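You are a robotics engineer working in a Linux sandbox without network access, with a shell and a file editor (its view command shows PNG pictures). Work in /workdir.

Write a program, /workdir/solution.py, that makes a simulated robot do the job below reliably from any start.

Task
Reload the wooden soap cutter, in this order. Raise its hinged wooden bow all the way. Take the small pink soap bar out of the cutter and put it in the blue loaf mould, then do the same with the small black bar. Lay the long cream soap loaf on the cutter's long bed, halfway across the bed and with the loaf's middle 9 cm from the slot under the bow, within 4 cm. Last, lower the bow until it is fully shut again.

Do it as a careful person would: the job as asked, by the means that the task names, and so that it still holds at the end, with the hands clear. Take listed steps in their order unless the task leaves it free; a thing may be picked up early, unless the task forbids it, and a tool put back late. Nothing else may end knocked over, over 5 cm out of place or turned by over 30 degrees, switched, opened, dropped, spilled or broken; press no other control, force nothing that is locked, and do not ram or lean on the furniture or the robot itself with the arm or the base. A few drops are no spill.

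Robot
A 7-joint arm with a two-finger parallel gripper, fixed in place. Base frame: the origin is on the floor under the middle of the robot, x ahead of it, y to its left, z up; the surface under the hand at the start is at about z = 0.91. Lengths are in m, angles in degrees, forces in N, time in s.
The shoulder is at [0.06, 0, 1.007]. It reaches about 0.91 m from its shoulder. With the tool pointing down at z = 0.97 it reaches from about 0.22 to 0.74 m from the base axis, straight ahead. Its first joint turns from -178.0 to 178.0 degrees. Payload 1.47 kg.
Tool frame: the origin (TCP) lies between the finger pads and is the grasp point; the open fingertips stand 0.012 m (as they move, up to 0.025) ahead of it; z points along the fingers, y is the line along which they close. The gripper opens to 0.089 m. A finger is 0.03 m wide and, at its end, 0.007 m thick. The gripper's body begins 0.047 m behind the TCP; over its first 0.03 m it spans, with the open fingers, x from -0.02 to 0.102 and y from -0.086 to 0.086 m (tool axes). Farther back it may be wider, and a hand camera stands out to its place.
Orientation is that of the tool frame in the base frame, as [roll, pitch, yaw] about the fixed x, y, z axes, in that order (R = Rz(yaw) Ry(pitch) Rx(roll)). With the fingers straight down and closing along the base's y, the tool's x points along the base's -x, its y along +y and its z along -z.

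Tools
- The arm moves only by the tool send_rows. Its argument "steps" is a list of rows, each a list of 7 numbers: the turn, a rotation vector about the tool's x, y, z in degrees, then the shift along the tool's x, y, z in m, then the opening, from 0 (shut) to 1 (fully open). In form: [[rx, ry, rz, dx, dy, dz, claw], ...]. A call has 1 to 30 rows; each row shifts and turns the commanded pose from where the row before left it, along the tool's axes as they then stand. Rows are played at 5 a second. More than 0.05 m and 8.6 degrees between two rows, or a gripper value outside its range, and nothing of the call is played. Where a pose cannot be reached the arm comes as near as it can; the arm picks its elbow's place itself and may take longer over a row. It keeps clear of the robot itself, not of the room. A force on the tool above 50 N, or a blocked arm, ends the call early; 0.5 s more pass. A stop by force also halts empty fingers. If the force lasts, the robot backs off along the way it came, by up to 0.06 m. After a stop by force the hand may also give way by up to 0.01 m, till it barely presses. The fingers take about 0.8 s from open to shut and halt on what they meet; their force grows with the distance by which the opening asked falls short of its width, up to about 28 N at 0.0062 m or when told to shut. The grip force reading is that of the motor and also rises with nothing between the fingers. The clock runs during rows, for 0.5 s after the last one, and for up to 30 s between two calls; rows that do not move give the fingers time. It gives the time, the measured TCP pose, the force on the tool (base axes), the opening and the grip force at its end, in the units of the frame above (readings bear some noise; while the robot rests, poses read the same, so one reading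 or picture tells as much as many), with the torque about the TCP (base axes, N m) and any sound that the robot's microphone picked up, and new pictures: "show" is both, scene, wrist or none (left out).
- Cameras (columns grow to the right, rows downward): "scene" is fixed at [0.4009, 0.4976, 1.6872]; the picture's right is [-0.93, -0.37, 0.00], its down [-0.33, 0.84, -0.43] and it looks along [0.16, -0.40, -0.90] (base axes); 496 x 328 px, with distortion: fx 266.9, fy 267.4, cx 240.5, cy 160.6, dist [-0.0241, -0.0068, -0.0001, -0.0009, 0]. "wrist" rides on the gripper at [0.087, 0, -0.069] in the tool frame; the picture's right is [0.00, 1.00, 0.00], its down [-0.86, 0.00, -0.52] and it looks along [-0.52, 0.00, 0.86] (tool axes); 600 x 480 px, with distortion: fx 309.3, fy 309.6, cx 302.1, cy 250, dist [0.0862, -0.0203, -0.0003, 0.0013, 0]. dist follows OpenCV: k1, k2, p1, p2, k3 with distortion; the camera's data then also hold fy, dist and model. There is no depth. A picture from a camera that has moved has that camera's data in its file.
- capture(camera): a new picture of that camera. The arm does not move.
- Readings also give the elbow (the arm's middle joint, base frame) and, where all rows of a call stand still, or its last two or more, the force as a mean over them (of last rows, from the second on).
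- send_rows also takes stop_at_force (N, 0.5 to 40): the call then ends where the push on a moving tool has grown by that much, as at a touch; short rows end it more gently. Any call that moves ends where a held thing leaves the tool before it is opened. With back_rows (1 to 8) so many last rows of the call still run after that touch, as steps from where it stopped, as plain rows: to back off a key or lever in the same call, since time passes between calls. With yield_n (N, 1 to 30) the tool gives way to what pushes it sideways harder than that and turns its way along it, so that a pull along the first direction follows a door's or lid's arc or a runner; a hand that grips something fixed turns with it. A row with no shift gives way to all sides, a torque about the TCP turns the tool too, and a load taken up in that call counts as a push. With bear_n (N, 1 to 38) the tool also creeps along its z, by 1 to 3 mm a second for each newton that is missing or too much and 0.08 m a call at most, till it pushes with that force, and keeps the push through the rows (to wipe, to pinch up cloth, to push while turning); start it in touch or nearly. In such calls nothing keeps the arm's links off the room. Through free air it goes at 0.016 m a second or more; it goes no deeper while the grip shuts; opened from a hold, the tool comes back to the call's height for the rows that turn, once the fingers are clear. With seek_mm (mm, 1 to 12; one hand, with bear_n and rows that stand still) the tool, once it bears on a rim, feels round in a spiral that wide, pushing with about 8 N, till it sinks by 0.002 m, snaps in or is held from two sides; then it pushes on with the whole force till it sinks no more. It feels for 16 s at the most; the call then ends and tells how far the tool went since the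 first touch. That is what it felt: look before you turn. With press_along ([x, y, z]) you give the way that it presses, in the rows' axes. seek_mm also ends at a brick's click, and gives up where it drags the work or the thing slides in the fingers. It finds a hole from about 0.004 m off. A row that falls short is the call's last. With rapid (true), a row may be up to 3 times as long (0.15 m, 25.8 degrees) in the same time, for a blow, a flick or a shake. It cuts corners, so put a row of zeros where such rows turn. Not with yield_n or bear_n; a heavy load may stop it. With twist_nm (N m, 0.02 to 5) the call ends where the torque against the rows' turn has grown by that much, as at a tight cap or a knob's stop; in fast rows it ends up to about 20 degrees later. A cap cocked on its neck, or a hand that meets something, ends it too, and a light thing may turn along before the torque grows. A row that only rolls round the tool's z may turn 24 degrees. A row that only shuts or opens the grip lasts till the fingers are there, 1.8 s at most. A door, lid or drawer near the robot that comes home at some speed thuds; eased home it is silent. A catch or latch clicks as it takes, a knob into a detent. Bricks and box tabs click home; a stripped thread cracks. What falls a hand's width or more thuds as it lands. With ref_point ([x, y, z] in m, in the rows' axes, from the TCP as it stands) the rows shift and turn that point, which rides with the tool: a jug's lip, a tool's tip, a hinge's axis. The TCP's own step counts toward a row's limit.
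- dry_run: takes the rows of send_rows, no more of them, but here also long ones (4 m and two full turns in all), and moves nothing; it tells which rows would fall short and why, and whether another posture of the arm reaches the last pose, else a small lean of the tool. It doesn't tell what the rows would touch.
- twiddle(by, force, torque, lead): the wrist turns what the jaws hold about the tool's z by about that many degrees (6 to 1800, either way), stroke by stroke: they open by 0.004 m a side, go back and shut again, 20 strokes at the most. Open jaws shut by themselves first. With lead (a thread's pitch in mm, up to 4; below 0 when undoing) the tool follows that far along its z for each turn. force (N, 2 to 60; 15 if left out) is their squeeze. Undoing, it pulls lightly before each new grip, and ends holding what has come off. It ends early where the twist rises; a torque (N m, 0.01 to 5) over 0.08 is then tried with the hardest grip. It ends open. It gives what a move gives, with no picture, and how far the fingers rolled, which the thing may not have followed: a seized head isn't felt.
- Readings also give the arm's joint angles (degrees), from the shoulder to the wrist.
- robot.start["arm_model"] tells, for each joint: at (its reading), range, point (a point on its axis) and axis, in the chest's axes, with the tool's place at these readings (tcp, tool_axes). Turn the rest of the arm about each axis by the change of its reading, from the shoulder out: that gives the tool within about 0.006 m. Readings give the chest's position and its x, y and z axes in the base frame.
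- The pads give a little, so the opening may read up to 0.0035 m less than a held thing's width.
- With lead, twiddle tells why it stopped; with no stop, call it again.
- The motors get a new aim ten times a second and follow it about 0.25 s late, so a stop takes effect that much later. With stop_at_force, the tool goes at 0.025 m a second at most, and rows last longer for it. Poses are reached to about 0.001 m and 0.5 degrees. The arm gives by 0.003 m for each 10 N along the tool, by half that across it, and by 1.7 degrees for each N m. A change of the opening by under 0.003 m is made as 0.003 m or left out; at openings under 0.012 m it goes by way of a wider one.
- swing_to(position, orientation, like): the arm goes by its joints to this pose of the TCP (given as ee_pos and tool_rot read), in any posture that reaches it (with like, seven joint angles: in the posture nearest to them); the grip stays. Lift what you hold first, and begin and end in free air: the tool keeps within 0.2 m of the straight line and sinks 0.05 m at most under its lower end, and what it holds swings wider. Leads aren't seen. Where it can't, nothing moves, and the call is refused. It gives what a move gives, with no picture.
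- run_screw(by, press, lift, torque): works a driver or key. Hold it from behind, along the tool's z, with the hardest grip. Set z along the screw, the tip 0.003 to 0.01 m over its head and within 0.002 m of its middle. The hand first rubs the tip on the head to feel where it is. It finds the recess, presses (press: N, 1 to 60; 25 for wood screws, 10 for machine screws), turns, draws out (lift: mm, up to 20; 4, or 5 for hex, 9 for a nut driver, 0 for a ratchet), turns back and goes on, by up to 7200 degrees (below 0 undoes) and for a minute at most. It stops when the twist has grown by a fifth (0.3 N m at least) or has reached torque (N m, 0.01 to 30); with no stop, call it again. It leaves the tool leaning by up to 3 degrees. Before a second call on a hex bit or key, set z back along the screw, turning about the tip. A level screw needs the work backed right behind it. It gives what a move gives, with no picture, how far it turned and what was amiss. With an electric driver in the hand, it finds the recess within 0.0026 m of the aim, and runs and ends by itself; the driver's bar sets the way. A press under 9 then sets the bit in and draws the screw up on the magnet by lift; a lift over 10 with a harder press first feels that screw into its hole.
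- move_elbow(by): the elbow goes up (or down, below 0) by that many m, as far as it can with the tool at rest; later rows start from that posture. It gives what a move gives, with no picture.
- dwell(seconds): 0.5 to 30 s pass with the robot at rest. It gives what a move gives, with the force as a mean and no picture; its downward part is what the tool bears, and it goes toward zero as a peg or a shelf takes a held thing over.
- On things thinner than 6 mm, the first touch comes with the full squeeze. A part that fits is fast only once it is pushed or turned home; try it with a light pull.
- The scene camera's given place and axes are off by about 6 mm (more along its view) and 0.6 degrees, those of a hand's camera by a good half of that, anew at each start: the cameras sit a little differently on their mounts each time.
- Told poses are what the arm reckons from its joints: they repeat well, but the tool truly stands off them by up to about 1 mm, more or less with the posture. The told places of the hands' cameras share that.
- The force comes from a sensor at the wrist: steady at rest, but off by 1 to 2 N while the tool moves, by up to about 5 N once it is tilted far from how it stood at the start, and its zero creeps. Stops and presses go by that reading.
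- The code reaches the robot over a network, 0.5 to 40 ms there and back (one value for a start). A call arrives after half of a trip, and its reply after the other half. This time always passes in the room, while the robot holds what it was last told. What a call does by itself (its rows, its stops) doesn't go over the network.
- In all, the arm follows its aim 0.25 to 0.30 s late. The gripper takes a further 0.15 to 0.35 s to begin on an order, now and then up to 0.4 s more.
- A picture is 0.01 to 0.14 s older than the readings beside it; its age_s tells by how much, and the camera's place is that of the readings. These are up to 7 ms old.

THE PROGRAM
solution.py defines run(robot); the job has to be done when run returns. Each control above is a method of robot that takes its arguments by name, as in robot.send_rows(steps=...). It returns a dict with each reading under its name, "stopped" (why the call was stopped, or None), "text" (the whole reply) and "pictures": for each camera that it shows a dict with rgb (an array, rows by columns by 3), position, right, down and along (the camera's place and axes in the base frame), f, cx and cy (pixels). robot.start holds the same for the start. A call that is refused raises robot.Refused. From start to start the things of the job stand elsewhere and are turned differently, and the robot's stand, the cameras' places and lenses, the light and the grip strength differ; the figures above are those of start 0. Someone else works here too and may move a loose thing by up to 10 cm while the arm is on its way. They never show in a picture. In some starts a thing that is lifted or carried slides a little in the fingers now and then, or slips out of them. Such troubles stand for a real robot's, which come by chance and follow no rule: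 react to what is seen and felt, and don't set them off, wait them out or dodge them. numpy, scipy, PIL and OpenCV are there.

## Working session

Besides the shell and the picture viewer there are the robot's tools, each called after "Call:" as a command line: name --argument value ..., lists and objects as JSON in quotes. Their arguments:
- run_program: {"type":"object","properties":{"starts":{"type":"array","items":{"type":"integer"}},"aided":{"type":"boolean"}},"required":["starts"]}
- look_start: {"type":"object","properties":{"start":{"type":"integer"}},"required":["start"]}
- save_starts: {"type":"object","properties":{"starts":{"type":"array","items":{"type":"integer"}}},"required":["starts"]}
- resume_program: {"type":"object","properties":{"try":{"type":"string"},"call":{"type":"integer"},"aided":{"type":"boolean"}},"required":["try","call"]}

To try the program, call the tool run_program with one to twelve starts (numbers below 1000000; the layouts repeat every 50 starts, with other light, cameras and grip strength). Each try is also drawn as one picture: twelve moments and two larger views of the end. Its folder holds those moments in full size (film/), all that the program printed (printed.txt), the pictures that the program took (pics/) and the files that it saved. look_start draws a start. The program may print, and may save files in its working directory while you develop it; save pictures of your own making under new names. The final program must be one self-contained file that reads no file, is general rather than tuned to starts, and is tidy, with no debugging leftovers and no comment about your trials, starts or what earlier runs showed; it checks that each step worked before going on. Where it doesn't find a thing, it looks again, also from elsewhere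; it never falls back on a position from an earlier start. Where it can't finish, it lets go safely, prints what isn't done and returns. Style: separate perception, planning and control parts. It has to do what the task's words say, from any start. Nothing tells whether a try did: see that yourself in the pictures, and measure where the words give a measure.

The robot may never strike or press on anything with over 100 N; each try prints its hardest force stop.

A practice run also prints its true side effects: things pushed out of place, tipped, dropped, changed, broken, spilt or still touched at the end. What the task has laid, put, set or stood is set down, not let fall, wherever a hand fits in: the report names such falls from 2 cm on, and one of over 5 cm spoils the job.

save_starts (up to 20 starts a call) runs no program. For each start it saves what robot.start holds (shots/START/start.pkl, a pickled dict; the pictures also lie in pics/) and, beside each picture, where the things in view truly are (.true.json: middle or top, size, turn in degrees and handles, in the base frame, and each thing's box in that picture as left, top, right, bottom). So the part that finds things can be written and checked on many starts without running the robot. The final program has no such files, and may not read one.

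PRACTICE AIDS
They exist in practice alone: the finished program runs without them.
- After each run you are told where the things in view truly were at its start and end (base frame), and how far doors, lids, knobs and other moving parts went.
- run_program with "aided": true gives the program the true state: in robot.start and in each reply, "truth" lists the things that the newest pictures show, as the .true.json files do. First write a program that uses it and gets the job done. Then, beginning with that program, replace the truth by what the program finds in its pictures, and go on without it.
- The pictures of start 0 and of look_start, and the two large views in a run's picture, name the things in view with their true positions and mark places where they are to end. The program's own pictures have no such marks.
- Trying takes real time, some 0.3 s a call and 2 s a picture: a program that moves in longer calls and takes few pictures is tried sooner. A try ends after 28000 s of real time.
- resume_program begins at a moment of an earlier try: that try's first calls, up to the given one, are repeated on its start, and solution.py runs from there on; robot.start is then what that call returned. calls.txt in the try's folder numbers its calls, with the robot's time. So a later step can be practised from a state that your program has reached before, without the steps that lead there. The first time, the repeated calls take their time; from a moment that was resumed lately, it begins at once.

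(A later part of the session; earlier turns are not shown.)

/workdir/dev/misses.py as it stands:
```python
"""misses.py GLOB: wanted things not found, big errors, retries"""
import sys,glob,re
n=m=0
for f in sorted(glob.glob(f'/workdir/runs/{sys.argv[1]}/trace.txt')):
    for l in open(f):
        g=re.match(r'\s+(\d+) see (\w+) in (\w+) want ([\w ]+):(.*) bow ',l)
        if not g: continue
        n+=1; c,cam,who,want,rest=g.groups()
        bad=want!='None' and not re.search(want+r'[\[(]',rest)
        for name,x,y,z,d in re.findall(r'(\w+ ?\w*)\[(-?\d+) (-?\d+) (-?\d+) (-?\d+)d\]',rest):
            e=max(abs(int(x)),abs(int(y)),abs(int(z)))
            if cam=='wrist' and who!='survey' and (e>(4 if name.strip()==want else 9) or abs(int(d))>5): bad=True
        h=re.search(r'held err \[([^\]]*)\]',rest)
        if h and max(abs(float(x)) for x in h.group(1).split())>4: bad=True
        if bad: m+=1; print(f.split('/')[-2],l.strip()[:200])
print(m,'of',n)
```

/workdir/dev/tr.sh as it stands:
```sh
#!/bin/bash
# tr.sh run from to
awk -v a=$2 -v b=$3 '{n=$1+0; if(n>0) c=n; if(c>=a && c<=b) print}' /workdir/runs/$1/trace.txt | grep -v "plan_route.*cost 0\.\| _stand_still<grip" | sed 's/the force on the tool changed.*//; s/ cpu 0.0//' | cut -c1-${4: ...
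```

Call:
run_program --starts '[36,38,76,79,83,71,63,55,75,85,59,67]' --aided true

```text
start 36: the program ran to its end; ended at 312 s after 146 calls; force stops 0; side effects: none; picture: runs/019_start36/film.png
truly, at the start (base frame, m): cutter bow middle [0.549, 0.073, 1.029], turned to -0.0 degrees (shut 0.0, open 68.0); pink clay soap bar middle [0.534, 0.13, 0.985], turned 180.0 degrees; silicone loaf mould middle [0.589, 0.473, 0.947], turned -34.0 degrees; charcoal soap bar middle [0.534, 0.21, 0.985], turned 180.0 degrees; oat soap loaf middle [0.35, 0.397, 0.939], turned 65.0 degrees; soap cutter bed top [0.534, 0.13, 0.956], turned -90.0 degrees
truly, at the end (base frame, m): cutter bow middle [0.551, 0.073, 1.029], turned to -0.0 degrees (shut 0.0, open 68.0); pink clay soap bar middle [0.62, 0.453, 0.945], turned -124.0 degrees; silicone loaf mould middle [0.588, 0.473, 0.947], turned -34.0 degrees; charcoal soap bar middle [0.56, 0.494, 0.946], turned -124.0 degrees; oat soap loaf middle [0.544, 0.169, 0.985], turned 90.0 degrees; soap cutter bed top [0.535, 0.129, 0.956], turned -90.0 degrees; wooden soap cutter middle [0.546, 0.146, 0.968], turned -90.0 degrees; wing nut middle [0.555, -0.012, 0.964], turned to 0.0 degrees (shut 0.0, open 360.0); lid middle [0.8, 0.23, 1.177], turned -90.0 degrees; distilled water bottle cap middle [0.805, 0.09, 1.075], turned -90.0 degrees; sunflower oil bottle middle [0.8, 0.23, 1.046], turned -90.0 degrees; lid middle [0.8, 0.37, 1.191], turned -90.0 degrees; distilled water bottle middle [0.805, 0.09, 0.995], turned -90.0 degrees; caustic soda tub cap middle [0.79, -0.05, 0.99], turned -90.0 degrees; olive oil bottle middle [0.8, 0.37, 1.054], turned -90.0 degrees
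truly, parts that move: cutter bow turns from 0 (shut) to 68 (open) degrees: -0 at the start, -0 to 68 on the way, -0 at the end; wing nut turns from 0 (shut) to 360 (open) degrees: 0 at the start, 0 to 0 on the way, 0 at the end; tap spout turns from 0 (shut) to 60 (open) degrees: 0 at the start, 0 to 0 on the way, 0 at the end; tap lever turns from 0 (shut) to 40 (open) degrees: -0 at the start, -0 to -0 on the way, -0 at the end; dial turns from 0 (shut) to 355 (open) degrees: 0 at the start, 0 to 0 on the way, 0 at the end
[146] The cutter is reloaded.

start 38: the program ran to its end; ended at 337 s after 153 calls; force stops 0; side effects: none; picture: runs/019_start38/film.png
truly, at the start (base frame, m): cutter bow middle [0.318, 0.375, 1.029], turned to -0.0 degrees (shut 0.0, open 68.0); pink clay soap bar middle [0.267, 0.404, 0.985], turned -135.0 degrees; silicone loaf mould middle [0.144, 0.746, 0.945], turned 78.0 degrees; charcoal soap bar middle [0.211, 0.461, 0.985], turned -135.0 degrees; oat soap loaf middle [0.052, 0.399, 0.939], turned -55.0 degrees; soap cutter bed top [0.267, 0.404, 0.956], turned -45.0 degrees; wooden soap cutter middle [0.263, 0.424, 0.968], turned -45.0 degrees; wing nut middle [0.381, 0.317, 0.964], turned to 0.0 degrees (shut 0.0, open 360.0)
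truly, at the end (base frame, m): cutter bow middle [0.318, 0.375, 1.029], turned to -0.0 degrees (shut 0.0, open 68.0); pink clay soap bar middle [0.152, 0.786, 0.944], turned -14.0 degrees; silicone loaf mould middle [0.144, 0.746, 0.945], turned 78.0 degrees; charcoal soap bar middle [0.136, 0.705, 0.944], turned -13.0 degrees; oat soap loaf middle [0.248, 0.438, 0.985], turned -45.0 degrees; wooden soap cutter middle [0.263, 0.424, 0.968], turned -45.0 degrees; wing nut middle [0.381, 0.318, 0.964], turned to 0.0 degrees (shut 0.0, open 360.0); distilled water bottle cap middle [0.467, 0.665, 1.075], turned -45.0 degrees; lid middle [0.368, 0.764, 1.177], turned -45.0 degrees; caustic soda tub cap middle [0.559, 0.559, 0.99], turned -45.0 degrees; distilled water bottle middle [0.467, 0.665, 0.995], turned -45.0 degrees
truly, parts that move: cutter bow turns from 0 (shut) to 68 (open) degrees: -0 at the start, -0 to 68 on the way, -0 at the end; wing nut turns from 0 (shut) to 360 (open) degrees: 0 at the start, 0 to 0 on the way, 0 at the end; dial turns from 0 (shut) to 355 (open) degrees: 0 at the start, 0 to 0 on the way, 0 at the end
[92] Trying again: the loaf is not where it was.
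[153] The cutter is reloaded.

start 76: the program ran to its end; ended at 370 s after 175 calls; force stops 0; side effects: none; picture: runs/019_start76/film.png
truly, at the start (base frame, m): cutter bow middle [0.45, 0.326, 1.029], turned to -0.0 degrees (shut 0.0, open 68.0); pink clay soap bar middle [0.399, 0.356, 0.985], turned -135.0 degrees; silicone loaf mould middle [0.155, 0.672, 0.945], turned -121.0 degrees; charcoal soap bar middle [0.343, 0.412, 0.985], turned -135.0 degrees; oat soap loaf middle [0.01, 0.479, 0.939], turned -47.0 degrees; soap cutter bed top [0.399, 0.356, 0.956], turned -45.0 degrees; wing nut middle [0.513, 0.269, 0.964], turned to 0.0 degrees (shut 0.0, open 360.0); wooden soap cutter middle [0.395, 0.375, 0.968], turned -45.0 degrees; microwave door middle [0.645, -0.181, 1.051], turned to 0.0 degrees (shut 0.0, open 100.0)
truly, at the end (base frame, m): cutter bow middle [0.453, 0.33, 1.029], turned to -0.0 degrees (shut 0.0, open 68.0); pink clay soap bar middle [0.173, 0.686, 0.944], turned -30.0 degrees; silicone loaf mould middle [0.155, 0.672, 0.945], turned -121.0 degrees; charcoal soap bar middle [0.134, 0.636, 0.944], turned -32.0 degrees; oat soap loaf middle [0.381, 0.392, 0.985], turned -44.0 degrees; wooden soap cutter middle [0.397, 0.378, 0.968], turned -44.0 degrees; wing nut middle [0.517, 0.273, 0.964], turned to 0.0 degrees (shut 0.0, open 360.0); distilled water bottle cap middle [0.537, 0.594, 1.075], turned -45.0 degrees; lid middle [0.438, 0.693, 1.177], turned -45.0 degrees; caustic soda tub cap middle [0.639, 0.497, 0.99], turned -45.0 degrees; distilled water bottle middle [0.537, 0.594, 0.995], turned -45.0 degrees; sunflower oil bottle middle [0.438, 0.693, 1.046], turned -45.0 degrees; caustic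 soda tub middle [0.639, 0.497, 0.952], turned -45.0 degrees
truly, parts that move: cutter bow turns from 0 (shut) to 68 (open) degrees: -0 at the start, -0 to 68 on the way, -0 at the end; wing nut turns from 0 (shut) to 360 (open) degrees: 0 at the start, 0 to 0 on the way, 0 at the end; microwave door turns from 0 (shut) to 100 (open) degrees: 0 at the start, 0 to 0 on the way, 0 at the end; dial turns from 0 (shut) to 355 (open) degrees: 0 at the start, 0 to 0 on the way, 0 at the end; tap lever turns from 0 (shut) to 40 (open) degrees: -0 at the start, -0 to -0 on the way, -0 at the end
[77] Trying again: the pink bar met something on its way down.
[175] The cutter is reloaded.

start 79: the program ran to its end; ended at 337 s after 158 calls; force stops 0; side effects: none; picture: runs/019_start79/film.png
truly, at the start (base frame, m): cutter bow middle [0.485, 0.362, 1.029], turned to -0.0 degrees (shut 0.0, open 68.0); pink clay soap bar middle [0.435, 0.391, 0.985], turned -135.0 degrees; silicone loaf mould middle [0.201, 0.671, 0.945], turned -73.0 degrees; charcoal soap bar middle [0.378, 0.448, 0.985], turned -135.0 degrees; oat soap loaf middle [0.039, 0.578, 0.939], turned 9.0 degrees; soap cutter bed top [0.435, 0.391, 0.956], turned -45.0 degrees
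truly, at the end (base frame, m): cutter bow middle [0.488, 0.365, 1.029], turned to -0.0 degrees (shut 0.0, open 68.0); pink clay soap bar middle [0.19, 0.71, 0.944], turned -162.0 degrees; silicone loaf mould middle [0.201, 0.672, 0.945], turned -73.0 degrees; charcoal soap bar middle [0.212, 0.639, 0.944], turned -162.0 degrees; oat soap loaf middle [0.418, 0.426, 0.985], turned -44.0 degrees; wooden soap cutter middle [0.433, 0.412, 0.968], turned -44.0 degrees; wing nut middle [0.552, 0.308, 0.964], turned to 0.0 degrees (shut 0.0, open 360.0); distilled water bottle cap middle [0.573, 0.629, 1.075], turned -45.0 degrees; distilled water bottle middle [0.573, 0.629, 0.995], turned -45.0 degrees; caustic soda tub cap middle [0.675, 0.532, 0.99], turned -46.0 degrees; sunflower oil bottle middle [0.474, 0.728, 1.046], turned -45.0 degrees; caustic soda tub middle [0.675, 0.532, 0.952], turned -46.0 degrees
truly, parts that move: cutter bow turns from 0 (shut) to 68 (open) degrees: -0 at the start, -0 to 68 on the way, -0 at the end; wing nut turns from 0 (shut) to 360 (open) degrees: 0 at the start, 0 to 0 on the way, 0 at the end; dial turns from 0 (shut) to 355 (open) degrees: 0 at the start, 0 to 0 on the way, 0 at the end
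[158] The cutter is reloaded.

start 83: the program ran to its end; ended at 356 s after 159 calls; force stops 0; side effects: none; picture: runs/019_start83/film.png
truly, at the start (base frame, m): cutter bow middle [0.355, 0.492, 1.029], turned to -0.0 degrees (shut 0.0, open 68.0); pink clay soap bar middle [0.305, 0.521, 0.985], turned -135.0 degrees; silicone loaf mould middle [0.194, 0.849, 0.945], turned 44.0 degrees; charcoal soap bar middle [0.248, 0.578, 0.985], turned -135.0 degrees; oat soap loaf middle [0.049, 0.675, 0.939], turned -154.0 degrees; soap cutter bed top [0.305, 0.521, 0.956], turned -45.0 degrees; wooden soap cutter middle [0.301, 0.54, 0.968], turned -45.0 degrees
truly, at the end (base frame, m): cutter bow middle [0.355, 0.492, 1.029], turned to -0.0 degrees (shut 0.0, open 68.0); pink clay soap bar middle [0.211, 0.857, 0.941], turned 138.0 degrees; silicone loaf mould middle [0.195, 0.847, 0.945], turned 45.0 degrees; charcoal soap bar middle [0.165, 0.821, 0.944], turned 148.0 degrees; oat soap loaf middle [0.288, 0.554, 0.985], turned 135.0 degrees; wooden soap cutter middle [0.301, 0.54, 0.968], turned -45.0 degrees; wing nut middle [0.418, 0.434, 0.964], turned to 0.0 degrees (shut 0.0, open 360.0); lid middle [0.438, 0.764, 1.177], turned -45.0 degrees; distilled water bottle cap middle [0.54, 0.668, 1.075], turned -45.0 degrees; sunflower oil bottle middle [0.438, 0.764, 1.046], turned -45.0 degrees; lid middle [0.339, 0.863, 1.191], turned -45.0 degrees; distilled water bottle middle [0.54, 0.668, 0.995], turned -45.0 degrees; caustic soda tub cap middle [0.629, 0.559, 0.99], turned -45.0 degrees; olive oil bottle middle [0.339, 0.863, 1.054], turned -45.0 degrees
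truly, parts that move: cutter bow turns from 0 (shut) to 68 (open) degrees: -0 at the start, -0 to 68 on the way, -0 at the end; wing nut turns from 0 (shut) to 360 (open) degrees: 0 at the start, 0 to 0 on the way, 0 at the end; tap lever turns from 0 (shut) to 40 (open) degrees: -0 at the start, -0 to -0 on the way, -0 at the end; tap spout turns from 0 (shut) to 60 (open) degrees: 0 at the start, 0 to 0 on the way, 0 at the end; dial turns from 0 (shut) to 355 (open) degrees: 0 at the start, 0 to 0 on the way, 0 at the end
[53] Trying again: the pink bar slipped out of the fingers.
[159] The cutter is reloaded.

start 71: the program ran to its end; ended at 327 s after 145 calls; force stops 0; side effects: none; picture: runs/019_start71/film.png
truly, at the start (base frame, m): cutter bow middle [0.593, -0.01, 1.029], turned to -0.0 degrees (shut 0.0, open 68.0); pink clay soap bar middle [0.578, 0.047, 0.985], turned 180.0 degrees; silicone loaf mould middle [0.49, 0.45, 0.945], turned 45.0 degrees; charcoal soap bar middle [0.578, 0.127, 0.985], turned 180.0 degrees; oat soap loaf middle [0.37, 0.103, 0.939], turned 119.0 degrees; soap cutter bed top [0.578, 0.047, 0.956], turned -90.0 degrees
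truly, at the end (base frame, m): cutter bow middle [0.594, -0.01, 1.029], turned to -0.0 degrees (shut 0.0, open 68.0); pink clay soap bar middle [0.522, 0.475, 0.944], turned 139.0 degrees; silicone loaf mould middle [0.491, 0.451, 0.945], turned 45.0 degrees; charcoal soap bar middle [0.471, 0.425, 0.944], turned 136.0 degrees; oat soap loaf middle [0.59, 0.083, 0.985], turned -89.0 degrees; soap cutter bed top [0.579, 0.047, 0.956], turned -90.0 degrees; distilled water bottle cap middle [0.75, 0.09, 1.075], turned -90.0 degrees; lid middle [0.75, 0.23, 1.177], turned -90.0 degrees; wooden soap cutter middle [0.589, 0.063, 0.968], turned -90.0 degrees; wing nut middle [0.598, -0.095, 0.964], turned to 0.0 degrees (shut 0.0, open 360.0); distilled water bottle middle [0.75, 0.09, 0.995], turned -90.0 degrees; caustic soda tub cap middle [0.74, -0.05, 0.99], turned -90.0 degrees; sunflower oil bottle middle [0.75, 0.23, 1.046], turned -90.0 degrees; caustic soda tub middle [0.74, -0.05, 0.952], turned -90.0 degrees; lid middle [0.75, 0.37, 1.191], turned -90.0 degrees; olive oil bottle middle [0.75, 0.37, 1.054], turned -90.0 degrees
truly, parts that move: cutter bow turns from 0 (shut) to 68 (open) degrees: -0 at the start, -0 to 68 on the way, -0 at the end; wing nut turns from 0 (shut) to 360 (open) degrees: 0 at the start, 0 to 0 on the way, 0 at the end; dial turns from 0 (shut) to 355 (open) degrees: 0 at the start, 0 to 0 on the way, 0 at the end; wash counter cupboard door turns from 0 (shut) to 94 (open) degrees: 0 at the start, 0 to 0 on the way, 0 at the end
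[145] The cutter is reloaded.

start 63: the program ran to its end; ended at 317 s after 145 calls; force stops 0; side effects: none; picture: runs/019_start63/film.png
truly, at the start (base frame, m): cutter bow middle [0.599, -0.022, 1.029], turned to -0.0 degrees (shut 0.0, open 68.0); pink clay soap bar middle [0.584, 0.035, 0.985], turned 180.0 degrees; silicone loaf mould middle [0.737, 0.352, 0.945], turned -89.0 degrees; charcoal soap bar middle [0.584, 0.115, 0.985], turned 180.0 degrees; oat soap loaf middle [0.377, 0.434, 0.941], turned -114.0 degrees; soap cutter bed top [0.584, 0.035, 0.956], turned -90.0 degrees
truly, at the end (base frame, m): cutter bow middle [0.599, -0.022, 1.029], turned to -0.0 degrees (shut 0.0, open 68.0); pink clay soap bar middle [0.743, 0.388, 0.944], turned -179.0 degrees; silicone loaf mould middle [0.737, 0.352, 0.945], turned -89.0 degrees; charcoal soap bar middle [0.738, 0.318, 0.944], turned -179.0 degrees; oat soap loaf middle [0.595, 0.073, 0.985], turned -90.0 degrees; soap cutter bed top [0.584, 0.035, 0.956], turned -90.0 degrees; wooden soap cutter middle [0.595, 0.051, 0.968], turned -90.0 degrees; wing nut middle [0.603, -0.107, 0.964], turned to 0.0 degrees (shut 0.0, open 360.0); lid middle [0.85, 0.18, 1.177], turned -90.0 degrees; distilled water bottle cap middle [0.85, 0.04, 1.075], turned -90.0 degrees; sunflower oil bottle middle [0.85, 0.18, 1.046], turned -90.0 degrees; distilled water bottle middle [0.85, 0.04, 0.995], turned -90.0 degrees; caustic soda tub cap middle [0.84, -0.1, 0.99], turned -90.0 degrees; lid middle [0.85, 0.32, 1.191], turned -90.0 degrees; caustic soda tub middle [0.84, -0.1, 0.952], turned -90.0 degrees
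truly, parts that move: cutter bow turns from 0 (shut) to 68 (open) degrees: -0 at the start, -0 to 68 on the way, -0 at the end; wing nut turns from 0 (shut) to 360 (open) degrees: 0 at the start, 0 to 0 on the way, 0 at the end; tap lever turns from 0 (shut) to 40 (open) degrees: -0 at the start, -0 to -0 on the way, -0 at the end; dial turns from 0 (shut) to 355 (open) degrees: 0 at the start, 0 to 0 on the way, 0 at the end
[145] The cutter is reloaded.

start 55: the program ran to its end; ended at 322 s after 150 calls; force stops 0; side effects: none; picture: runs/019_start55/film.png
truly, at the start (base frame, m): cutter bow middle [0.335, 0.441, 1.029], turned to -0.0 degrees (shut 0.0, open 68.0); pink clay soap bar middle [0.285, 0.47, 0.985], turned -135.0 degrees; silicone loaf mould middle [0.115, 0.794, 0.945], turned -51.0 degrees; charcoal soap bar middle [0.228, 0.527, 0.985], turned -135.0 degrees; oat soap loaf middle [0.026, 0.688, 0.939], turned 109.0 degrees; soap cutter bed top [0.285, 0.47, 0.956], turned -45.0 degrees; wing nut middle [0.399, 0.383, 0.964], turned to 0.0 degrees (shut 0.0, open 360.0); wooden soap cutter middle [0.281, 0.489, 0.968], turned -45.0 degrees
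truly, at the end (base frame, m): cutter bow middle [0.335, 0.441, 1.029], turned to -0.0 degrees (shut 0.0, open 68.0); pink clay soap bar middle [0.09, 0.824, 0.944], turned -136.0 degrees; silicone loaf mould middle [0.115, 0.794, 0.945], turned -51.0 degrees; charcoal soap bar middle [0.136, 0.768, 0.944], turned -138.0 degrees; oat soap loaf middle [0.264, 0.506, 0.985], turned -45.0 degrees; wooden soap cutter middle [0.281, 0.489, 0.968], turned -45.0 degrees; wing nut middle [0.399, 0.383, 0.964], turned to 0.0 degrees (shut 0.0, open 360.0); distilled water bottle cap middle [0.467, 0.665, 1.075], turned -45.0 degrees; lid middle [0.368, 0.764, 1.177], turned -45.0 degrees; distilled water bottle middle [0.467, 0.665, 0.995], turned -45.0 degrees; sunflower oil bottle middle [0.368, 0.764, 1.046], turned -45.0 degrees; caustic soda tub cap middle [0.559, 0.559, 0.99], turned -45.0 degrees; caustic soda tub middle [0.559, 0.559, 0.952], turned -45.0 degrees
truly, parts that move: cutter bow turns from 0 (shut) to 68 (open) degrees: -0 at the start, -0 to 68 on the way, -0 at the end; wing nut turns from 0 (shut) to 360 (open) degrees: 0 at the start, 0 to 0 on the way, 0 at the end; dial turns from 0 (shut) to 355 (open) degrees: 0 at the start, 0 to 0 on the way, 0 at the end; tap lever turns from 0 (shut) to 40 (open) degrees: -0 at the start, -0 to -0 on the way, -0 at the end
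[150] The cutter is reloaded.

start 75: the program ran to its end; ended at 349 s after 161 calls; force stops 0; side effects: none; picture: runs/019_start75/film.png
truly, at the start (base frame, m): cutter bow middle [0.396, 0.383, 1.029], turned to -0.0 degrees (shut 0.0, open 68.0); pink clay soap bar middle [0.346, 0.412, 0.985], turned -135.0 degrees; silicone loaf mould middle [0.193, 0.85, 0.947], turned -51.0 degrees; charcoal soap bar middle [0.289, 0.469, 0.985], turned -135.0 degrees; oat soap loaf middle [0.071, 0.537, 0.939], turned -124.0 degrees; soap cutter bed top [0.346, 0.412, 0.956], turned -45.0 degrees; wing nut middle [0.46, 0.325, 0.964], turned to 0.0 degrees (shut 0.0, open 360.0); wooden soap cutter middle [0.341, 0.431, 0.968], turned -45.0 degrees
truly, at the end (base frame, m): cutter bow middle [0.397, 0.384, 1.029], turned to -0.0 degrees (shut 0.0, open 68.0); pink clay soap bar middle [0.174, 0.879, 0.946], turned -124.0 degrees; silicone loaf mould middle [0.193, 0.85, 0.947], turned -51.0 degrees; charcoal soap bar middle [0.216, 0.826, 0.945], turned -136.0 degrees; oat soap loaf middle [0.326, 0.446, 0.985], turned -45.0 degrees; wooden soap cutter middle [0.342, 0.432, 0.968], turned -45.0 degrees; wing nut middle [0.461, 0.326, 0.964], turned to 0.0 degrees (shut 0.0, open 360.0); distilled water bottle cap middle [0.537, 0.665, 1.075], turned -45.0 degrees; lid middle [0.438, 0.764, 1.177], turned -45.0 degrees; caustic soda tub cap middle [0.629, 0.559, 0.99], turned -45.0 degrees; distilled water bottle middle [0.537, 0.665, 0.995], turned -45.0 degrees
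truly, parts that move: cutter bow turns from 0 (shut) to 68 (open) degrees: -0 at the start, -0 to 68 on the way, -0 at the end; wing nut turns from 0 (shut) to 360 (open) degrees: 0 at the start, 0 to 0 on the way, 0 at the end; dial turns from 0 (shut) to 355 (open) degrees: 0 at the start, 0 to 0 on the way, 0 at the end; tap lever turns from 0 (shut) to 40 (open) degrees: -0 at the start, -0 to -0 on the way, -0 at the end; tap spout turns from 0 (shut) to 60 (open) degrees: 0 at the start, 0 to 0 on the way, 0 at the end
[96] Trying again: the loaf is not where it was.
[161] The cutter is reloaded.

start 85: the program ran to its end; ended at 323 s after 146 calls; force stops 0; side effects: none; picture: runs/019_start85/film.png
truly, at the start (base frame, m): cutter bow middle [0.44, 0.407, 1.029], turned to -0.0 degrees (shut 0.0, open 68.0); pink clay soap bar middle [0.39, 0.436, 0.985], turned -135.0 degrees; silicone loaf mould middle [0.197, 0.801, 0.945], turned -147.0 degrees; charcoal soap bar middle [0.333, 0.493, 0.985], turned -135.0 degrees; oat soap loaf middle [0.133, 0.413, 0.939], turned -131.0 degrees; soap cutter bed top [0.39, 0.436, 0.956], turned -45.0 degrees; wing nut middle [0.503, 0.349, 0.964], turned to 0.0 degrees (shut 0.0, open 360.0); wooden soap cutter middle [0.385, 0.455, 0.968], turned -45.0 degrees
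truly, at the end (base frame, m): cutter bow middle [0.44, 0.407, 1.029], turned to -0.0 degrees (shut 0.0, open 68.0); pink clay soap bar middle [0.232, 0.824, 0.944], turned -65.0 degrees; silicone loaf mould middle [0.197, 0.801, 0.945], turned -147.0 degrees; charcoal soap bar middle [0.169, 0.784, 0.944], turned -58.0 degrees; oat soap loaf middle [0.37, 0.471, 0.985], turned -45.0 degrees; wooden soap cutter middle [0.385, 0.455, 0.968], turned -45.0 degrees; wing nut middle [0.504, 0.349, 0.964], turned to -0.0 degrees (shut 0.0, open 360.0); distilled water bottle cap middle [0.573, 0.629, 1.075], turned -45.0 degrees; lid middle [0.474, 0.728, 1.177], turned -45.0 degrees; distilled water bottle middle [0.573, 0.629, 0.995], turned -45.0 degrees; caustic soda tub cap middle [0.665, 0.523, 0.99], turned -45.0 degrees; sunflower oil bottle middle [0.474, 0.728, 1.046], turned -45.0 degrees; lid middle [0.375, 0.827, 1.191], turned -45.0 degrees; caustic soda tub middle [0.665, 0.523, 0.952], turned -45.0 degrees
truly, parts that move: cutter bow turns from 0 (shut) to 68 (open) degrees: -0 at the start, -0 to 68 on the way, -0 at the end; wing nut turns from 0 (shut) to 360 (open) degrees: 0 at the start, 0 to 0 on the way, -0 at the end; dial turns from 0 (shut) to 355 (open) degrees: 0 at the start, 0 to 0 on the way, 0 at the end; tap lever turns from 0 (shut) to 40 (open) degrees: -0 at the start, -0 to -0 on the way, -0 at the end; tap spout turns from 0 (shut) to 60 (open) degrees: 0 at the start, 0 to 0 on the way, 0 at the end
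[146] The cutter is reloaded.

start 59: the program ran to its end; ended at 314 s after 143 calls; force stops 0; side effects: none; picture: runs/019_start59/film.png
truly, at the start (base frame, m): cutter bow middle [0.475, 0.391, 1.029], turned to -0.0 degrees (shut 0.0, open 68.0); pink clay soap bar middle [0.425, 0.421, 0.985], turned -135.0 degrees; silicone loaf mould middle [0.124, 0.626, 0.945], turned -65.0 degrees; charcoal soap bar middle [0.368, 0.477, 0.985], turned -135.0 degrees; oat soap loaf middle [0.218, 0.315, 0.939], turned -56.0 degrees; soap cutter bed top [0.425, 0.421, 0.956], turned -45.0 degrees
truly, at the end (base frame, m): cutter bow middle [0.476, 0.391, 1.029], turned to -0.0 degrees (shut 0.0, open 68.0); pink clay soap bar middle [0.112, 0.66, 0.944], turned -154.0 degrees; silicone loaf mould middle [0.124, 0.626, 0.945], turned -65.0 degrees; charcoal soap bar middle [0.147, 0.598, 0.944], turned -154.0 degrees; oat soap loaf middle [0.404, 0.456, 0.985], turned 135.0 degrees; wooden soap cutter middle [0.421, 0.44, 0.968], turned -45.0 degrees; wing nut middle [0.539, 0.334, 0.964], turned to 0.0 degrees (shut 0.0, open 360.0); distilled water bottle middle [0.537, 0.594, 0.995], turned -45.0 degrees; caustic soda tub cap middle [0.629, 0.488, 0.99], turned -45.0 degrees; sunflower oil bottle middle [0.438, 0.693, 1.046], turned -45.0 degrees; caustic soda tub middle [0.629, 0.488, 0.952], turned -45.0 degrees; lid middle [0.339, 0.792, 1.191], turned -45.0 degrees; olive oil bottle middle [0.339, 0.792, 1.054], turned -45.0 degrees
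truly, parts that move: cutter bow turns from 0 (shut) to 68 (open) degrees: -0 at the start, -0 to 68 on the way, -0 at the end; wing nut turns from 0 (shut) to 360 (open) degrees: 0 at the start, 0 to 0 on the way, 0 at the end; dial turns from 0 (shut) to 355 (open) degrees: 0 at the start, 0 to 0 on the way, 0 at the end
[143] The cutter is reloaded.

start 67: the program ran to its end; ended at 314 s after 149 calls; force stops 0; side effects: none; picture: runs/019_start67/film.png
truly, at the start (base frame, m): cutter bow middle [0.499, 0.09, 1.029], turned to -0.0 degrees (shut 0.0, open 68.0); pink clay soap bar middle [0.484, 0.146, 0.985], turned 180.0 degrees; silicone loaf mould middle [0.585, 0.445, 0.945], turned 177.0 degrees; charcoal soap bar middle [0.484, 0.226, 0.985], turned 180.0 degrees; oat soap loaf middle [0.302, 0.324, 0.939], turned 70.0 degrees; soap cutter bed top [0.484, 0.146, 0.956], turned -90.0 degrees; wing nut middle [0.503, 0.004, 0.964], turned to 0.0 degrees (shut 0.0, open 360.0); dial middle [0.7, -0.171, 0.958], turned to 0.0 degrees (shut 0.0, open 355.0); wooden soap cutter middle [0.495, 0.162, 0.968], turned -90.0 degrees
truly, at the end (base frame, m): cutter bow middle [0.499, 0.09, 1.029], turned to -0.0 degrees (shut 0.0, open 68.0); pink clay soap bar middle [0.621, 0.445, 0.944], turned -93.0 degrees; silicone loaf mould middle [0.585, 0.445, 0.945], turned 177.0 degrees; charcoal soap bar middle [0.55, 0.45, 0.944], turned -93.0 degrees; oat soap loaf middle [0.494, 0.184, 0.985], turned 90.0 degrees; soap cutter bed top [0.484, 0.146, 0.956], turned -90.0 degrees; wooden soap cutter middle [0.495, 0.163, 0.968], turned -90.0 degrees; wing nut middle [0.503, 0.004, 0.964], turned to 0.0 degrees (shut 0.0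, open 360.0); lid middle [0.75, 0.23, 1.177], turned -90.0 degrees; distilled water bottle cap middle [0.754, 0.09, 1.075], turned -90.0 degrees; sunflower oil bottle middle [0.75, 0.23, 1.046], turned -90.0 degrees; lid middle [0.75, 0.37, 1.191], turned -90.0 degrees; distilled water bottle middle [0.754, 0.09, 0.995], turned -90.0 degrees; olive oil bottle middle [0.75, 0.37, 1.054], turned -90.0 degrees; caustic soda tub cap middle [0.74, -0.05, 0.99], turned -90.0 degrees
truly, parts that move: cutter bow turns from 0 (shut) to 68 (open) degrees: -0 at the start, -0 to 68 on the way, -0 at the end; wing nut turns from 0 (shut) to 360 (open) degrees: 0 at the start, 0 to 0 on the way, 0 at the end; dial turns from 0 (shut) to 355 (open) degrees: 0 at the start, 0 to 0 on the way, 0 at the end; tap lever turns from 0 (shut) to 40 (open) degrees: -0 at the start, -0 to -0 on the way, -0 at the end; tap spout turns from 0 (shut) to 60 (open) degrees: 0 at the start, 0 to 0 on the way, 0 at the end
[149] The cutter is reloaded.
```

```bash
cd /workdir && dev/tr.sh 019_start76 46 90 200 | cut -c1-200; echo; dev/tr.sh 019_start83 46 72 250; python3 dev/misses.py '019*' | tail -30; python3 dev/nudges.py '019*' | sed 's/call [0-9]* [a-z_]* F\[[^]]*\] *;\?//g'
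```

```text
  46 t95.8 slide<reach_for<grip_bow n2 p[0.527, 0.3974, 1.193] F[-0.1, 0.1, -0.1] w0.0377 q[75, 9, -41, 82, 14, 64, -12] e[0.12, 0.07, 1.29] 
  47 t99.4 feel_towards<reach_for<grip_bow n14 p[0.5439, 0.4188, 1.1443] F[-0.3, 0.1, -0.3] w0.0377 q[73, 13, -39, 85, 18, 57, -15] e[0.12, 0.09, 1.28] 
  48 t100.6 grip<reach_for<grip_bow n1 p[0.545, 0.4181, 1.1446] F[1.8, 0.0, -0.1] w0.018 q[72, 14, -39, 85, 18, 57, -15] e[0.12, 0.09, 1.28] mean force: [0.57, 0.0, -0.25]
  49 t101.9 swing_bow<bow_to_stop<turn_bow n4 p[0.5481, 0.4224, 1.1435] F[-1.1, -2.6, 2.0] w0.018 q[73, 17, -42, 80, 21, 61, -16] e[0.13, 0.11, 1.27] mean force: [-0.82, -2.38, 2.03]
  50 t103.1 swing_bow<bow_to_stop<turn_bow n3 p[0.5504, 0.4248, 1.1428] F[0.9, -0.1, 2.0] w0.018 q[72, 19, -42, 78, 22, 63, -16] e[0.13, 0.11, 1.27] mean force: [0.35, -0.59, 1.12]
  51 t104.3 swing_bow<bow_to_stop<turn_bow n3 p[0.5508, 0.4253, 1.1427] F[-1.0, -1.9, 2.8] w0.018 q[72, 20, -41, 77, 22, 64, -16] e[0.14, 0.12, 1.27] mean force: [-2.35, -2.46, 2.56]
  52 t105.4 swing_bow<bow_to_stop<turn_bow n3 p[0.5517, 0.4265, 1.1426] F[-3.4, -3.2, 3.3] w0.018 q[70, 21, -41, 75, 23, 66, -16] e[0.14, 0.12, 1.27] mean force: [-3.78, -3.61, 3.47]
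  53 t106.6 swing_bow<bow_to_stop<turn_bow n3 p[0.553, 0.4279, 1.1421] F[-3.8, -3.4, 3.7] w0.018 q[70, 22, -41, 74, 23, 67, -16] e[0.14, 0.12, 1.26] mean force: [-3.66, -3.41, 3.57]
  54 t107.7 swing_bow<bow_to_stop<turn_bow n3 p[0.5543, 0.4295, 1.1417] F[-3.8, -3.3, 3.3] w0.018 q[69, 23, -41, 72, 23, 68, -16] e[0.14, 0.13, 1.26] mean force: [-3.9, -3.36, 3.25]
  55 t108.9 swing_bow<bow_to_stop<turn_bow n3 p[0.5558, 0.4315, 1.1413] F[-3.2, -3.1, 3.5] w0.018 q[68, 24, -40, 70, 24, 70, -16] e[0.15, 0.13, 1.26] mean force: [-4.14, -2.71, 4.22]
  56 t110.7 grip<turn_bow<persist n1 p[0.5562, 0.432, 1.1412] F[0.1, 0.0, -0.3] w0.0377 q[68, 24, -40, 70, 24, 70, -16] e[0.15, 0.13, 1.26] mean force: [-0.97, -1.15, 0.35]
  57 t112.3 slide<turn_bow<persist n5 p[0.543, 0.4132, 1.1943] F[0.2, 0.2, -0.3] w0.0377 q[67, 22, -40, 64, 22, 77, -14] e[0.15, 0.12, 1.26] 
  58 t115.1 travel<inspect<turn_bow n8 p[0.3851, 0.3524, 1.2581] F[-0.1, -0.1, -0.3] w0.0377 q[87, -17, -30, 93, -13, 75, 10] e[0.08, -0.05, 1.3] 
  59 t116.0 inspect<turn_bow<persist n0 p[0.3851, 0.3529, 1.2582] F[0.1, 0.2, -0.2] w0.0377 q[87, -17, -30, 93, -12, 75, 10] e[0.08, -0.04, 1.3] out of reach, approached as far as the arm can: row 1
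    60 see wrist in inspect want cutter: black bar[-2 -0 0 0d] cutter[-3 1 -0 0d] loaf[-1 0 -0 0d] mould[-1 0 -0 0d] pink bar[-2 1 0 1d] bow 66.6/66.7 cpu 1.9
  61 t122.5 travel<inspect<is_in_place n16 p[0.1171, 0.6251, 1.1047] F[-0.1, 0.2, -0.2] w0.0377 q[102, 16, -15, 82, -11, 64, 41] e[0.05, 0.13, 1.28] 
    62 see wrist in inspect want mould: mould[-1 0 -0 0d] bow 66.6/66.7 cpu 0.4
  63 t127.3 travel<inspect<is_in_place n15 p[0.3708, 0.3212, 1.136] F[-0.1, 0.0, -0.2] w0.0377 q[84, -28, -30, 120, -17, 62, 8] e[0.08, -0.1, 1.29] 
  64 t128.3 inspect<is_in_place<move_soap n0 p[0.3705, 0.3218, 1.136] F[-0.2, 0.1, -0.2] w0.0377 q[74, -26, -23, 120, -12, 61, 4] e[0.06, -0.09, 1.29] out of reach, approached as far as the arm can: r
    65 see wrist in inspect want pink bar: black bar[-1 0 -0 0d] cutter[-2 0 -1 0d] pink bar[-1 0 -0 -0d] bow 66.6/66.7 cpu 1.3
    plan_pick: axis 1 cost 3.5 tilt 46 cpu 3.6
  66 t135.3 grip<pick_up<move_soap n1 p[0.3705, 0.3217, 1.136] F[-0.1, 0.2, -0.2] w0.0667 q[74, -26, -23, 120, -12, 61, 4] e[0.06, -0.09, 1.29] mean force: [-0.11, 0.11, -0.25]
  67 t137.1 travel<approach<pick_up n6 p[0.369, 0.3261, 1.0627] F[0.0, -0.2, -0.8] w0.0667 q[61, -34, -16, 152, -26, 17, 20] e[0.01, -0.12, 1.28] 
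    68 see wrist in approach want pink bar: black bar[-1 0 0 -0d] cutter[-2 0 -0 0d] pink bar[-0 0 0 -1d] bow 66.6/66.7 cpu 1.0
  69 t139.8 slide<reach_for<pick_up n2 p[0.3725, 0.3292, 1.0604] F[-0.2, -0.1, 0.1] w0.0667 q[61, -33, -16, 151, -26, 17, 20] e[0.02, -0.11, 1.28] 
  70 t143.5 feel_towards<reach_for<pick_up n14 p[0.4006, 0.356, 1.0213] F[0.0, -0.1, -0.1] w0.0667 q[60, -20, -17, 148, -27, 6, 21] e[0.05, -0.05, 1.3] 
  71 t145.4 grip<reach_for<pick_up n1 p[0.4003, 0.3567, 1.022] F[-0.1, -0.4, -0.2] w0.0521 q[60, -20, -16, 148, -27, 6, 22] e[0.05, -0.05, 1.3] mean force: [-0.07, -0.24, -0.05]
  72 t147.5 slide<pick_up<move_soap n8 p[0.4006, 0.3562, 1.0819] F[0.0, -0.3, -0.9] w0.0521 q[63, -26, -18, 142, -22, 18, 18] e[0.04, -0.08, 1.29] 
    73 see wrist in pick_up want None: black bar[-1 0 0 -0d] cutter[-2 0 -0 0d] held err [-1. -0. -1.] bow 66.6/66.8 cpu 0.3
    plan_set_down: row [ 4.      0.0006  0.0349 -0.5523  0.7634  0.      0.    ] cost 3.3 tilt 46 z 0.9813 open 0.0560 parked False cpu 0.4
  74 t154.5 travel<set_down<move_soap n21 p[0.1743, 0.7007, 1.0803] F[-0.2, 0.2, -0.9] w0.0521 q[85, 49, -44, 47, 78, 94, -91] e[0.12, 0.24, 1.17] 
    75 see wrist in set_down want mould: mould[4 7 -0 0d] held err [-1.  0.  2.] bow 66.6/66.8 cpu 0.5
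    plan_set_down: row [ 4.      0.0001  0.0354 -0.8083  0.9768  0.      0.    ] cost 2.2 tilt 46 z 0.9800 open 0.0560 parked False cpu 0.2
  76 t156.9 slide<set_down<move_soap n2 p[0.1786, 0.7075, 1.0795] F[-0.1, 0.0, -0.8] w0.0521 q[83, 52, -43, 42, 79, 94, -90] e[0.13, 0.25, 1.16] 
  77 t161.8 feel_towards<lower<set_down n25 p[0.1791, 0.7079, 0.9928] F[0.0, -0.7, 0.5] w0.0521 q[89, 52, -45, 58, 80, 88, -101] e[0.1, 0.25, 1.16] stopped in row 19: 
Trying again: the pink bar met something on its way down.
  78 t164.5 slide<get_clear<persist n11 p[0.1787, 0.7077, 1.0702] F[0.0, -0.1, -1.2] w0.0521 q[83, 51, -43, 45, 78, 94, -91] e[0.12, 0.25, 1.16] 
    plan_set_down: row [ 4.      0.0048  0.0214 -0.1483  0.2598 -6.9719  0.    ] cost 9.0 tilt 39 z 0.9811 open 0.0670 parked False cpu 0.4
  79 t168.1 travel<set_down<move_soap n10 p[0.1728, 0.6961, 1.0802] F[0.2, 0.2, -0.9] w0.0521 q[83, 52, -44, 38, 73, 97, -86] e[0.13, 0.25, 1.16] 
    80 see wrist in set_down want mould: mould[-1 -0 -0 0d] held err [-1. -0.  1.] bow 66.6/66.8 cpu 0.4
    plan_set_down: row [ 4.      0.0051  0.0218  0.2531  0.0429 -6.9509  0.    ] cost 7.8 tilt 39 z 0.9817 open 0.0670 parked False cpu 0.2
  81 t170.4 slide<set_down<move_soap n2 p[0.1674, 0.6889, 1.0809] F[-0.2, 0.1, -1.1] w0.0521 q[87, 49, -46, 45, 72, 96, -89] e[0.11, 0.24, 1.17] 
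  82 t176.2 feel_towards<lower<set_down n25 p[0.1688, 0.6886, 0.9826] F[0.2, 0.2, 0.0] w0.0521 q[94, 48, -47, 63, 72, 86, -101] e[0.08, 0.25, 1.17] stopped in row 24: 
  83 t177.6 grip<lower<set_down n1 p[0.1686, 0.6878, 0.9826] F[0.3, 0.1, -0.3] w0.0672 q[95, 48, -47, 64, 72, 86, -101] e[0.08, 0.24, 1.18] mean force: [0.22, 0.11, -0.11]
  84 t180.9 slide<lower<set_down n14 p[0.1686, 0.6879, 1.0814] F[0.3, 0.1, -0.3] w0.0672 q[86, 48, -44, 45, 70, 95, -89] e[0.11, 0.24, 1.18] 
  85 t183.9 travel<inspect<is_in_place n9 p[0.1893, 0.6348, 1.0925] F[0.3, 0.2, -0.3] w0.0672 q[106, 34, -57, 70, 56, 85, -79] e[0.05, 0.19, 1.23] 
  86 t185.1 inspect<is_in_place<move_soap n0 p[0.1889, 0.6348, 1.0927] F[0.2, 0.0, -0.1] w0.0672 q[94, 27, -34, 71, 42, 78, -75] e[0.08, 0.17, 1.25] out of reach, approached as far as the arm can: row
    87 see wrist in inspect want mould: loaf[-1 0 -0 0d] mould[-1 0 0 0d] pink bar[-0 -1 0 -0d] bow 66.6/66.8 cpu 0.4
  88 t187.7 travel<inspect<is_in_place n3 p[0.1861, 0.6341, 1.0937] F[0.4, 0.2, -0.1] w0.0672 q[96, 26, -35, 73, 41, 76, -72] e[0.07, 0.17, 1.25] 
  89 t188.9 inspect<is_in_place<move_soap n0 p[0.1862, 0.6348, 1.0947] F[0.1, 0.3, 0.0] w0.0672 q[76, 23, -7, 73, 28, 72, -66] e[0.11, 0.16, 1.26] out of reach, approached as far as the arm can: row 1
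    90 see wrist in inspect want mould: loaf[-1 0 -0 0d] mould[-1 -0 0 0d] pink bar[-0 -1 0 -0d] bow 66.6/66.8 cpu 0.3

    46 see wrist in inspect want pink bar: black bar[-0 -1 -1 -0d] cutter[-1 -0 -1 -0d] loaf[0 -1 -0 -0d] pink bar[-1 -0 -0 -0d] bow 68.0/68.0 cpu 1.2
    plan_pick: axis 0 cost 22.2 tilt 13 cpu 3.6
  47 t104.4 grip<pick_up<move_soap n1 p[0.2929, 0.4823, 1.1321] F[0.4, -0.3, -0.1] w0.0408 q[62, -14, 1, 119, 8, 40, -11] e[0.05, -0.02, 1.3] mean force: [0.36, -0.07, -0.16]
  48 t108.2 travel<approach<pick_up n16 p[0.2778, 0.5482, 1.0816] F[0.1, 0.0, 0.0] w0.0408 q[71, 33, 4, 52, -14, 101, -62] e[0.12, 0.19, 1.23] 
    49 see wrist in approach want pink bar: black bar[1 -1 -1 -0d] pink bar[0 -0 -0 -0d] bow 68.0/68.0 cpu 1.0
  50 t110.9 slide<reach_for<pick_up n2 p[0.2787, 0.5476, 1.0773] F[0.2, 0.0, -0.3] w0.0408 q[71, 32, 4, 54, -14, 100, -62] e[0.12, 0.19, 1.23] 
  51 t114.6 feel_towards<reach_for<pick_up n14 p[0.2867, 0.5391, 1.0232] F[0.0, -0.2, -0.3] w0.0408 q[69, 28, 5, 70, -14, 88, -61] e[0.12, 0.17, 1.24] 
  52 t115.9 grip<reach_for<pick_up n1 p[0.2868, 0.5391, 1.0233] F[0.2, 0.0, -0.2] w0.0252 q[69, 28, 5, 70, -14, 88, -61] e[0.12, 0.17, 1.24] mean force: [0.22, -0.05, -0.18]
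  53 t117.3 slide<pick_up<move_soap n8 p[0.2871, 0.539, 1.0661] F[0.3, 0.1, 0.2] w0.0 q[69, 30, 5, 60, -14, 97, -62] e[0.12, 0.18, 1.24] stopped in row 5: the held thing left the tool; the commanded pose is now the measured one
Trying again: the pink bar slipped out of the fingers.
  54 t118.5 grip<get_clear<persist n1 p[0.2871, 0.539, 1.0661] F[0.2, -0.1, -0.3] w0.0148 q[69, 30, 5, 60, -14, 97, -62] e[0.12, 0.18, 1.24] mean force: [0.18, -0.17, -0.31]
  55 t120.0 slide<get_clear<persist n5 p[0.2873, 0.5387, 1.0955] F[0.2, -0.2, -0.2] w0.0148 q[70, 33, 5, 51, -14, 103, -63] e[0.13, 0.19, 1.23] 
  56 t124.4 travel<inspect<is_in_place n16 p[0.1919, 0.7599, 1.0816] F[0.2, -0.2, -0.1] w0.0148 q[73, 36, 9, 63, 2, 45, -19] e[0.11, 0.21, 1.21] 
    57 see wrist in inspect want mould: mould[-0 -1 -0 -0d] bow 68.0/68.0 cpu 0.4
  58 t128.7 travel<inspect<is_in_place n12 p[0.3014, 0.4689, 1.1347] F[0.4, -0.1, 0.1] w0.0148 q[55, -11, 2, 113, 20, 52, -41] e[0.06, -0.0, 1.3] 
    59 see wrist in inspect want pink bar: black bar[2 -1 -1 -0d] cutter[0 -0 -1 -0d] pink bar[-0 -1 0 1d] bow 68.0/68.0 cpu 1.2
    plan_pick: axis 0 cost 23.3 tilt 13 cpu 4.1
  60 t135.8 grip<pick_up<move_soap n1 p[0.3016, 0.4693, 1.1344] F[0.2, 0.0, -0.2] w0.04 q[55, -11, 2, 113, 20, 52, -41] e[0.06, -0.0, 1.3] mean force: [0.29, -0.08, -0.32]
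  61 t139.5 travel<approach<pick_up n13 p[0.2698, 0.5564, 1.08] F[0.2, -0.2, -0.5] w0.04 q[69, 36, 11, 47, -18, 104, -59] e[0.13, 0.2, 1.21] 
    62 see wrist in approach want pink bar: black bar[2 -1 -1 -0d] pink bar[0 0 0 -0d] bow 68.0/68.0 cpu 1.2
  63 t142.4 slide<reach_for<pick_up n2 p[0.2703, 0.5569, 1.0759] F[0.2, 0.0, -0.3] w0.04 q[69, 35, 11, 50, -18, 102, -58] e[0.13, 0.2, 1.22] 
  64 t146.0 feel_towards<reach_for<pick_up n14 p[0.2795, 0.5469, 1.0223] F[0.1, -0.1, 0.0] w0.04 q[65, 30, 12, 68, -17, 90, -57] e[0.13, 0.18, 1.24] 
  65 t147.4 grip<reach_for<pick_up n1 p[0.2795, 0.547, 1.0222] F[0.0, 0.0, -0.4] w0.0252 q[65, 30, 12, 66, -17, 91, -57] e[0.13, 0.18, 1.23] mean force: [0.09, -0.1, -0.14]
  66 t149.3 slide<pick_up<move_soap n7 p[0.28, 0.547, 1.0817] F[0.2, 0.1, -1.1] w0.0252 q[67, 35, 12, 50, -18, 103, -60] e[0.13, 0.2, 1.22] 
    67 see wrist in pick_up want None: black bar[1 -1 -1 -0d] held err [ 1. -1.  0.] bow 68.0/68.0 cpu 0.3
    plan_set_down: row [ 1.      0.0032  0.0291  3.0319 -8.2032 -2.86    0.0175] cost 19.6 tilt 69 z 0.9938 open 0.0290 parked False cpu 0.6
    plan_route: rows 24 cost 1.1 cpu 0.6
  68 t156.9 travel<set_down<move_soap n24 p[0.1934, 0.8434, 1.0765] F[0.0, -0.2, -1.3] w0.0248 q[88, 56, 0, 43, -67, 42, 76] e[0.07, 0.27, 1.13] 
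    69 see wrist in set_down want mould: held err [ 1. -0. -1.] bow 68.0/68.0 cpu 0.4
  70 t161.6 travel<inspect<set_down n11 p[0.1755, 0.7605, 1.0891] F[0.0, -0.2, -1.2] w0.0248 q[66, 37, 25, 64, -24, 46, 16] e[0.13, 0.2, 1.21] 
    71 see wrist in inspect want mould: mould[-0 -1 -0 -0d] held err [ 0. -1.  0.] bow 68.0/68.0 cpu 0.6
  72 t166.3 travel<set_down<move_soap n11 p[0.1937, 0.8431, 1.0755] F[0.1, -0.5, -0.9] w0.0248 q[88, 56, -3, 44, -65, 40, 75] e[0.07, 0.27, 1.13] 
    plan_set_down: row [ 1.      0.003   0.0302  3.0319 -7.5561 -2.9484  0.0152] cost 15.3 tilt 68 z 0.9937 open 0.0290 parked False cpu 0.3
019_start55 4 see wrist in inspect want cutter: black bar[-0 -0 -0 -0d] cutter[-1 -1 -0 -0d] loaf[-2 0 -0 1d] pink bar[1 -2 -3 -54d] bow 0.3/-0.0 cpu 1.4
019_start55 10 see wrist in inspect want cutter: black bar[-0 -0 -0 -0d] cutter[-1 -0 -0 0d] loaf[-0 -0 0 0d] pink bar[1 -1 -3 -54d] bow 0.3/-0.0 cpu 1.0
019_start55 77 see wrist in pick_up want None: cutter[-3 -0 -0 0d] held err [-1. -0. -5.] bow 68.3/68.0 cpu 0.3
019_start71 4 see wrist in inspect want cutter: black bar[-1 -1 -1 -0d] cutter[-2 -1 -0 -0d] loaf[3 -1 0 0d] pink bar[-1 -4 -4 -53d] bow 0.7/-0.0 cpu 1.2
019_start71 11 see wrist in inspect want cutter: black bar[-1 -1 -1 0d] cutter[-2 -1 -0 -0d] loaf[-1 -1 -0 0d] pink bar[-1 -3 -4 -53d] bow 0.9/-0.0 cpu 1.4
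019_start76 75 see wrist in set_down want mould: mould[4 7 -0 0d] held err [-1.  0.  2.] bow 66.6/66.8 cpu 0.5
019_start76 102 see wrist in set_down want mould: pink bar[-1 -0 0 -0d] held err [-1. -1. -2.] bow 66.6/66.8 cpu 0.5
019_start83 69 see wrist in set_down want mould: held err [ 1. -0. -1.] bow 68.0/68.0 cpu 0.4
019_start83 112 see wrist in set_down want cutter: cutter[5 -1 -1 0d] held err [0. 0. 1.] bow 68.2/68.0 cpu 0.9
9 of 448
019_start36 distilled water bottle 5mm tilt 0 @32-44
019_start67 distilled water bottle 4mm tilt 0 @36-47
019_start75 plan_pick 12.8
019_start76 caustic soda tub 11mm tilt 0 @45-60
019_start79 caustic soda tub 6mm tilt 0 @31-40; caustic soda tub 8mm tilt 0 @43-57
019_start83 distilled water bottle 4mm tilt 0 @31-42; plan_pick 22.2; plan_pick 23.3; plan_set_down 19.6; plan_set_down 15.3; plan_pick 15.3
```

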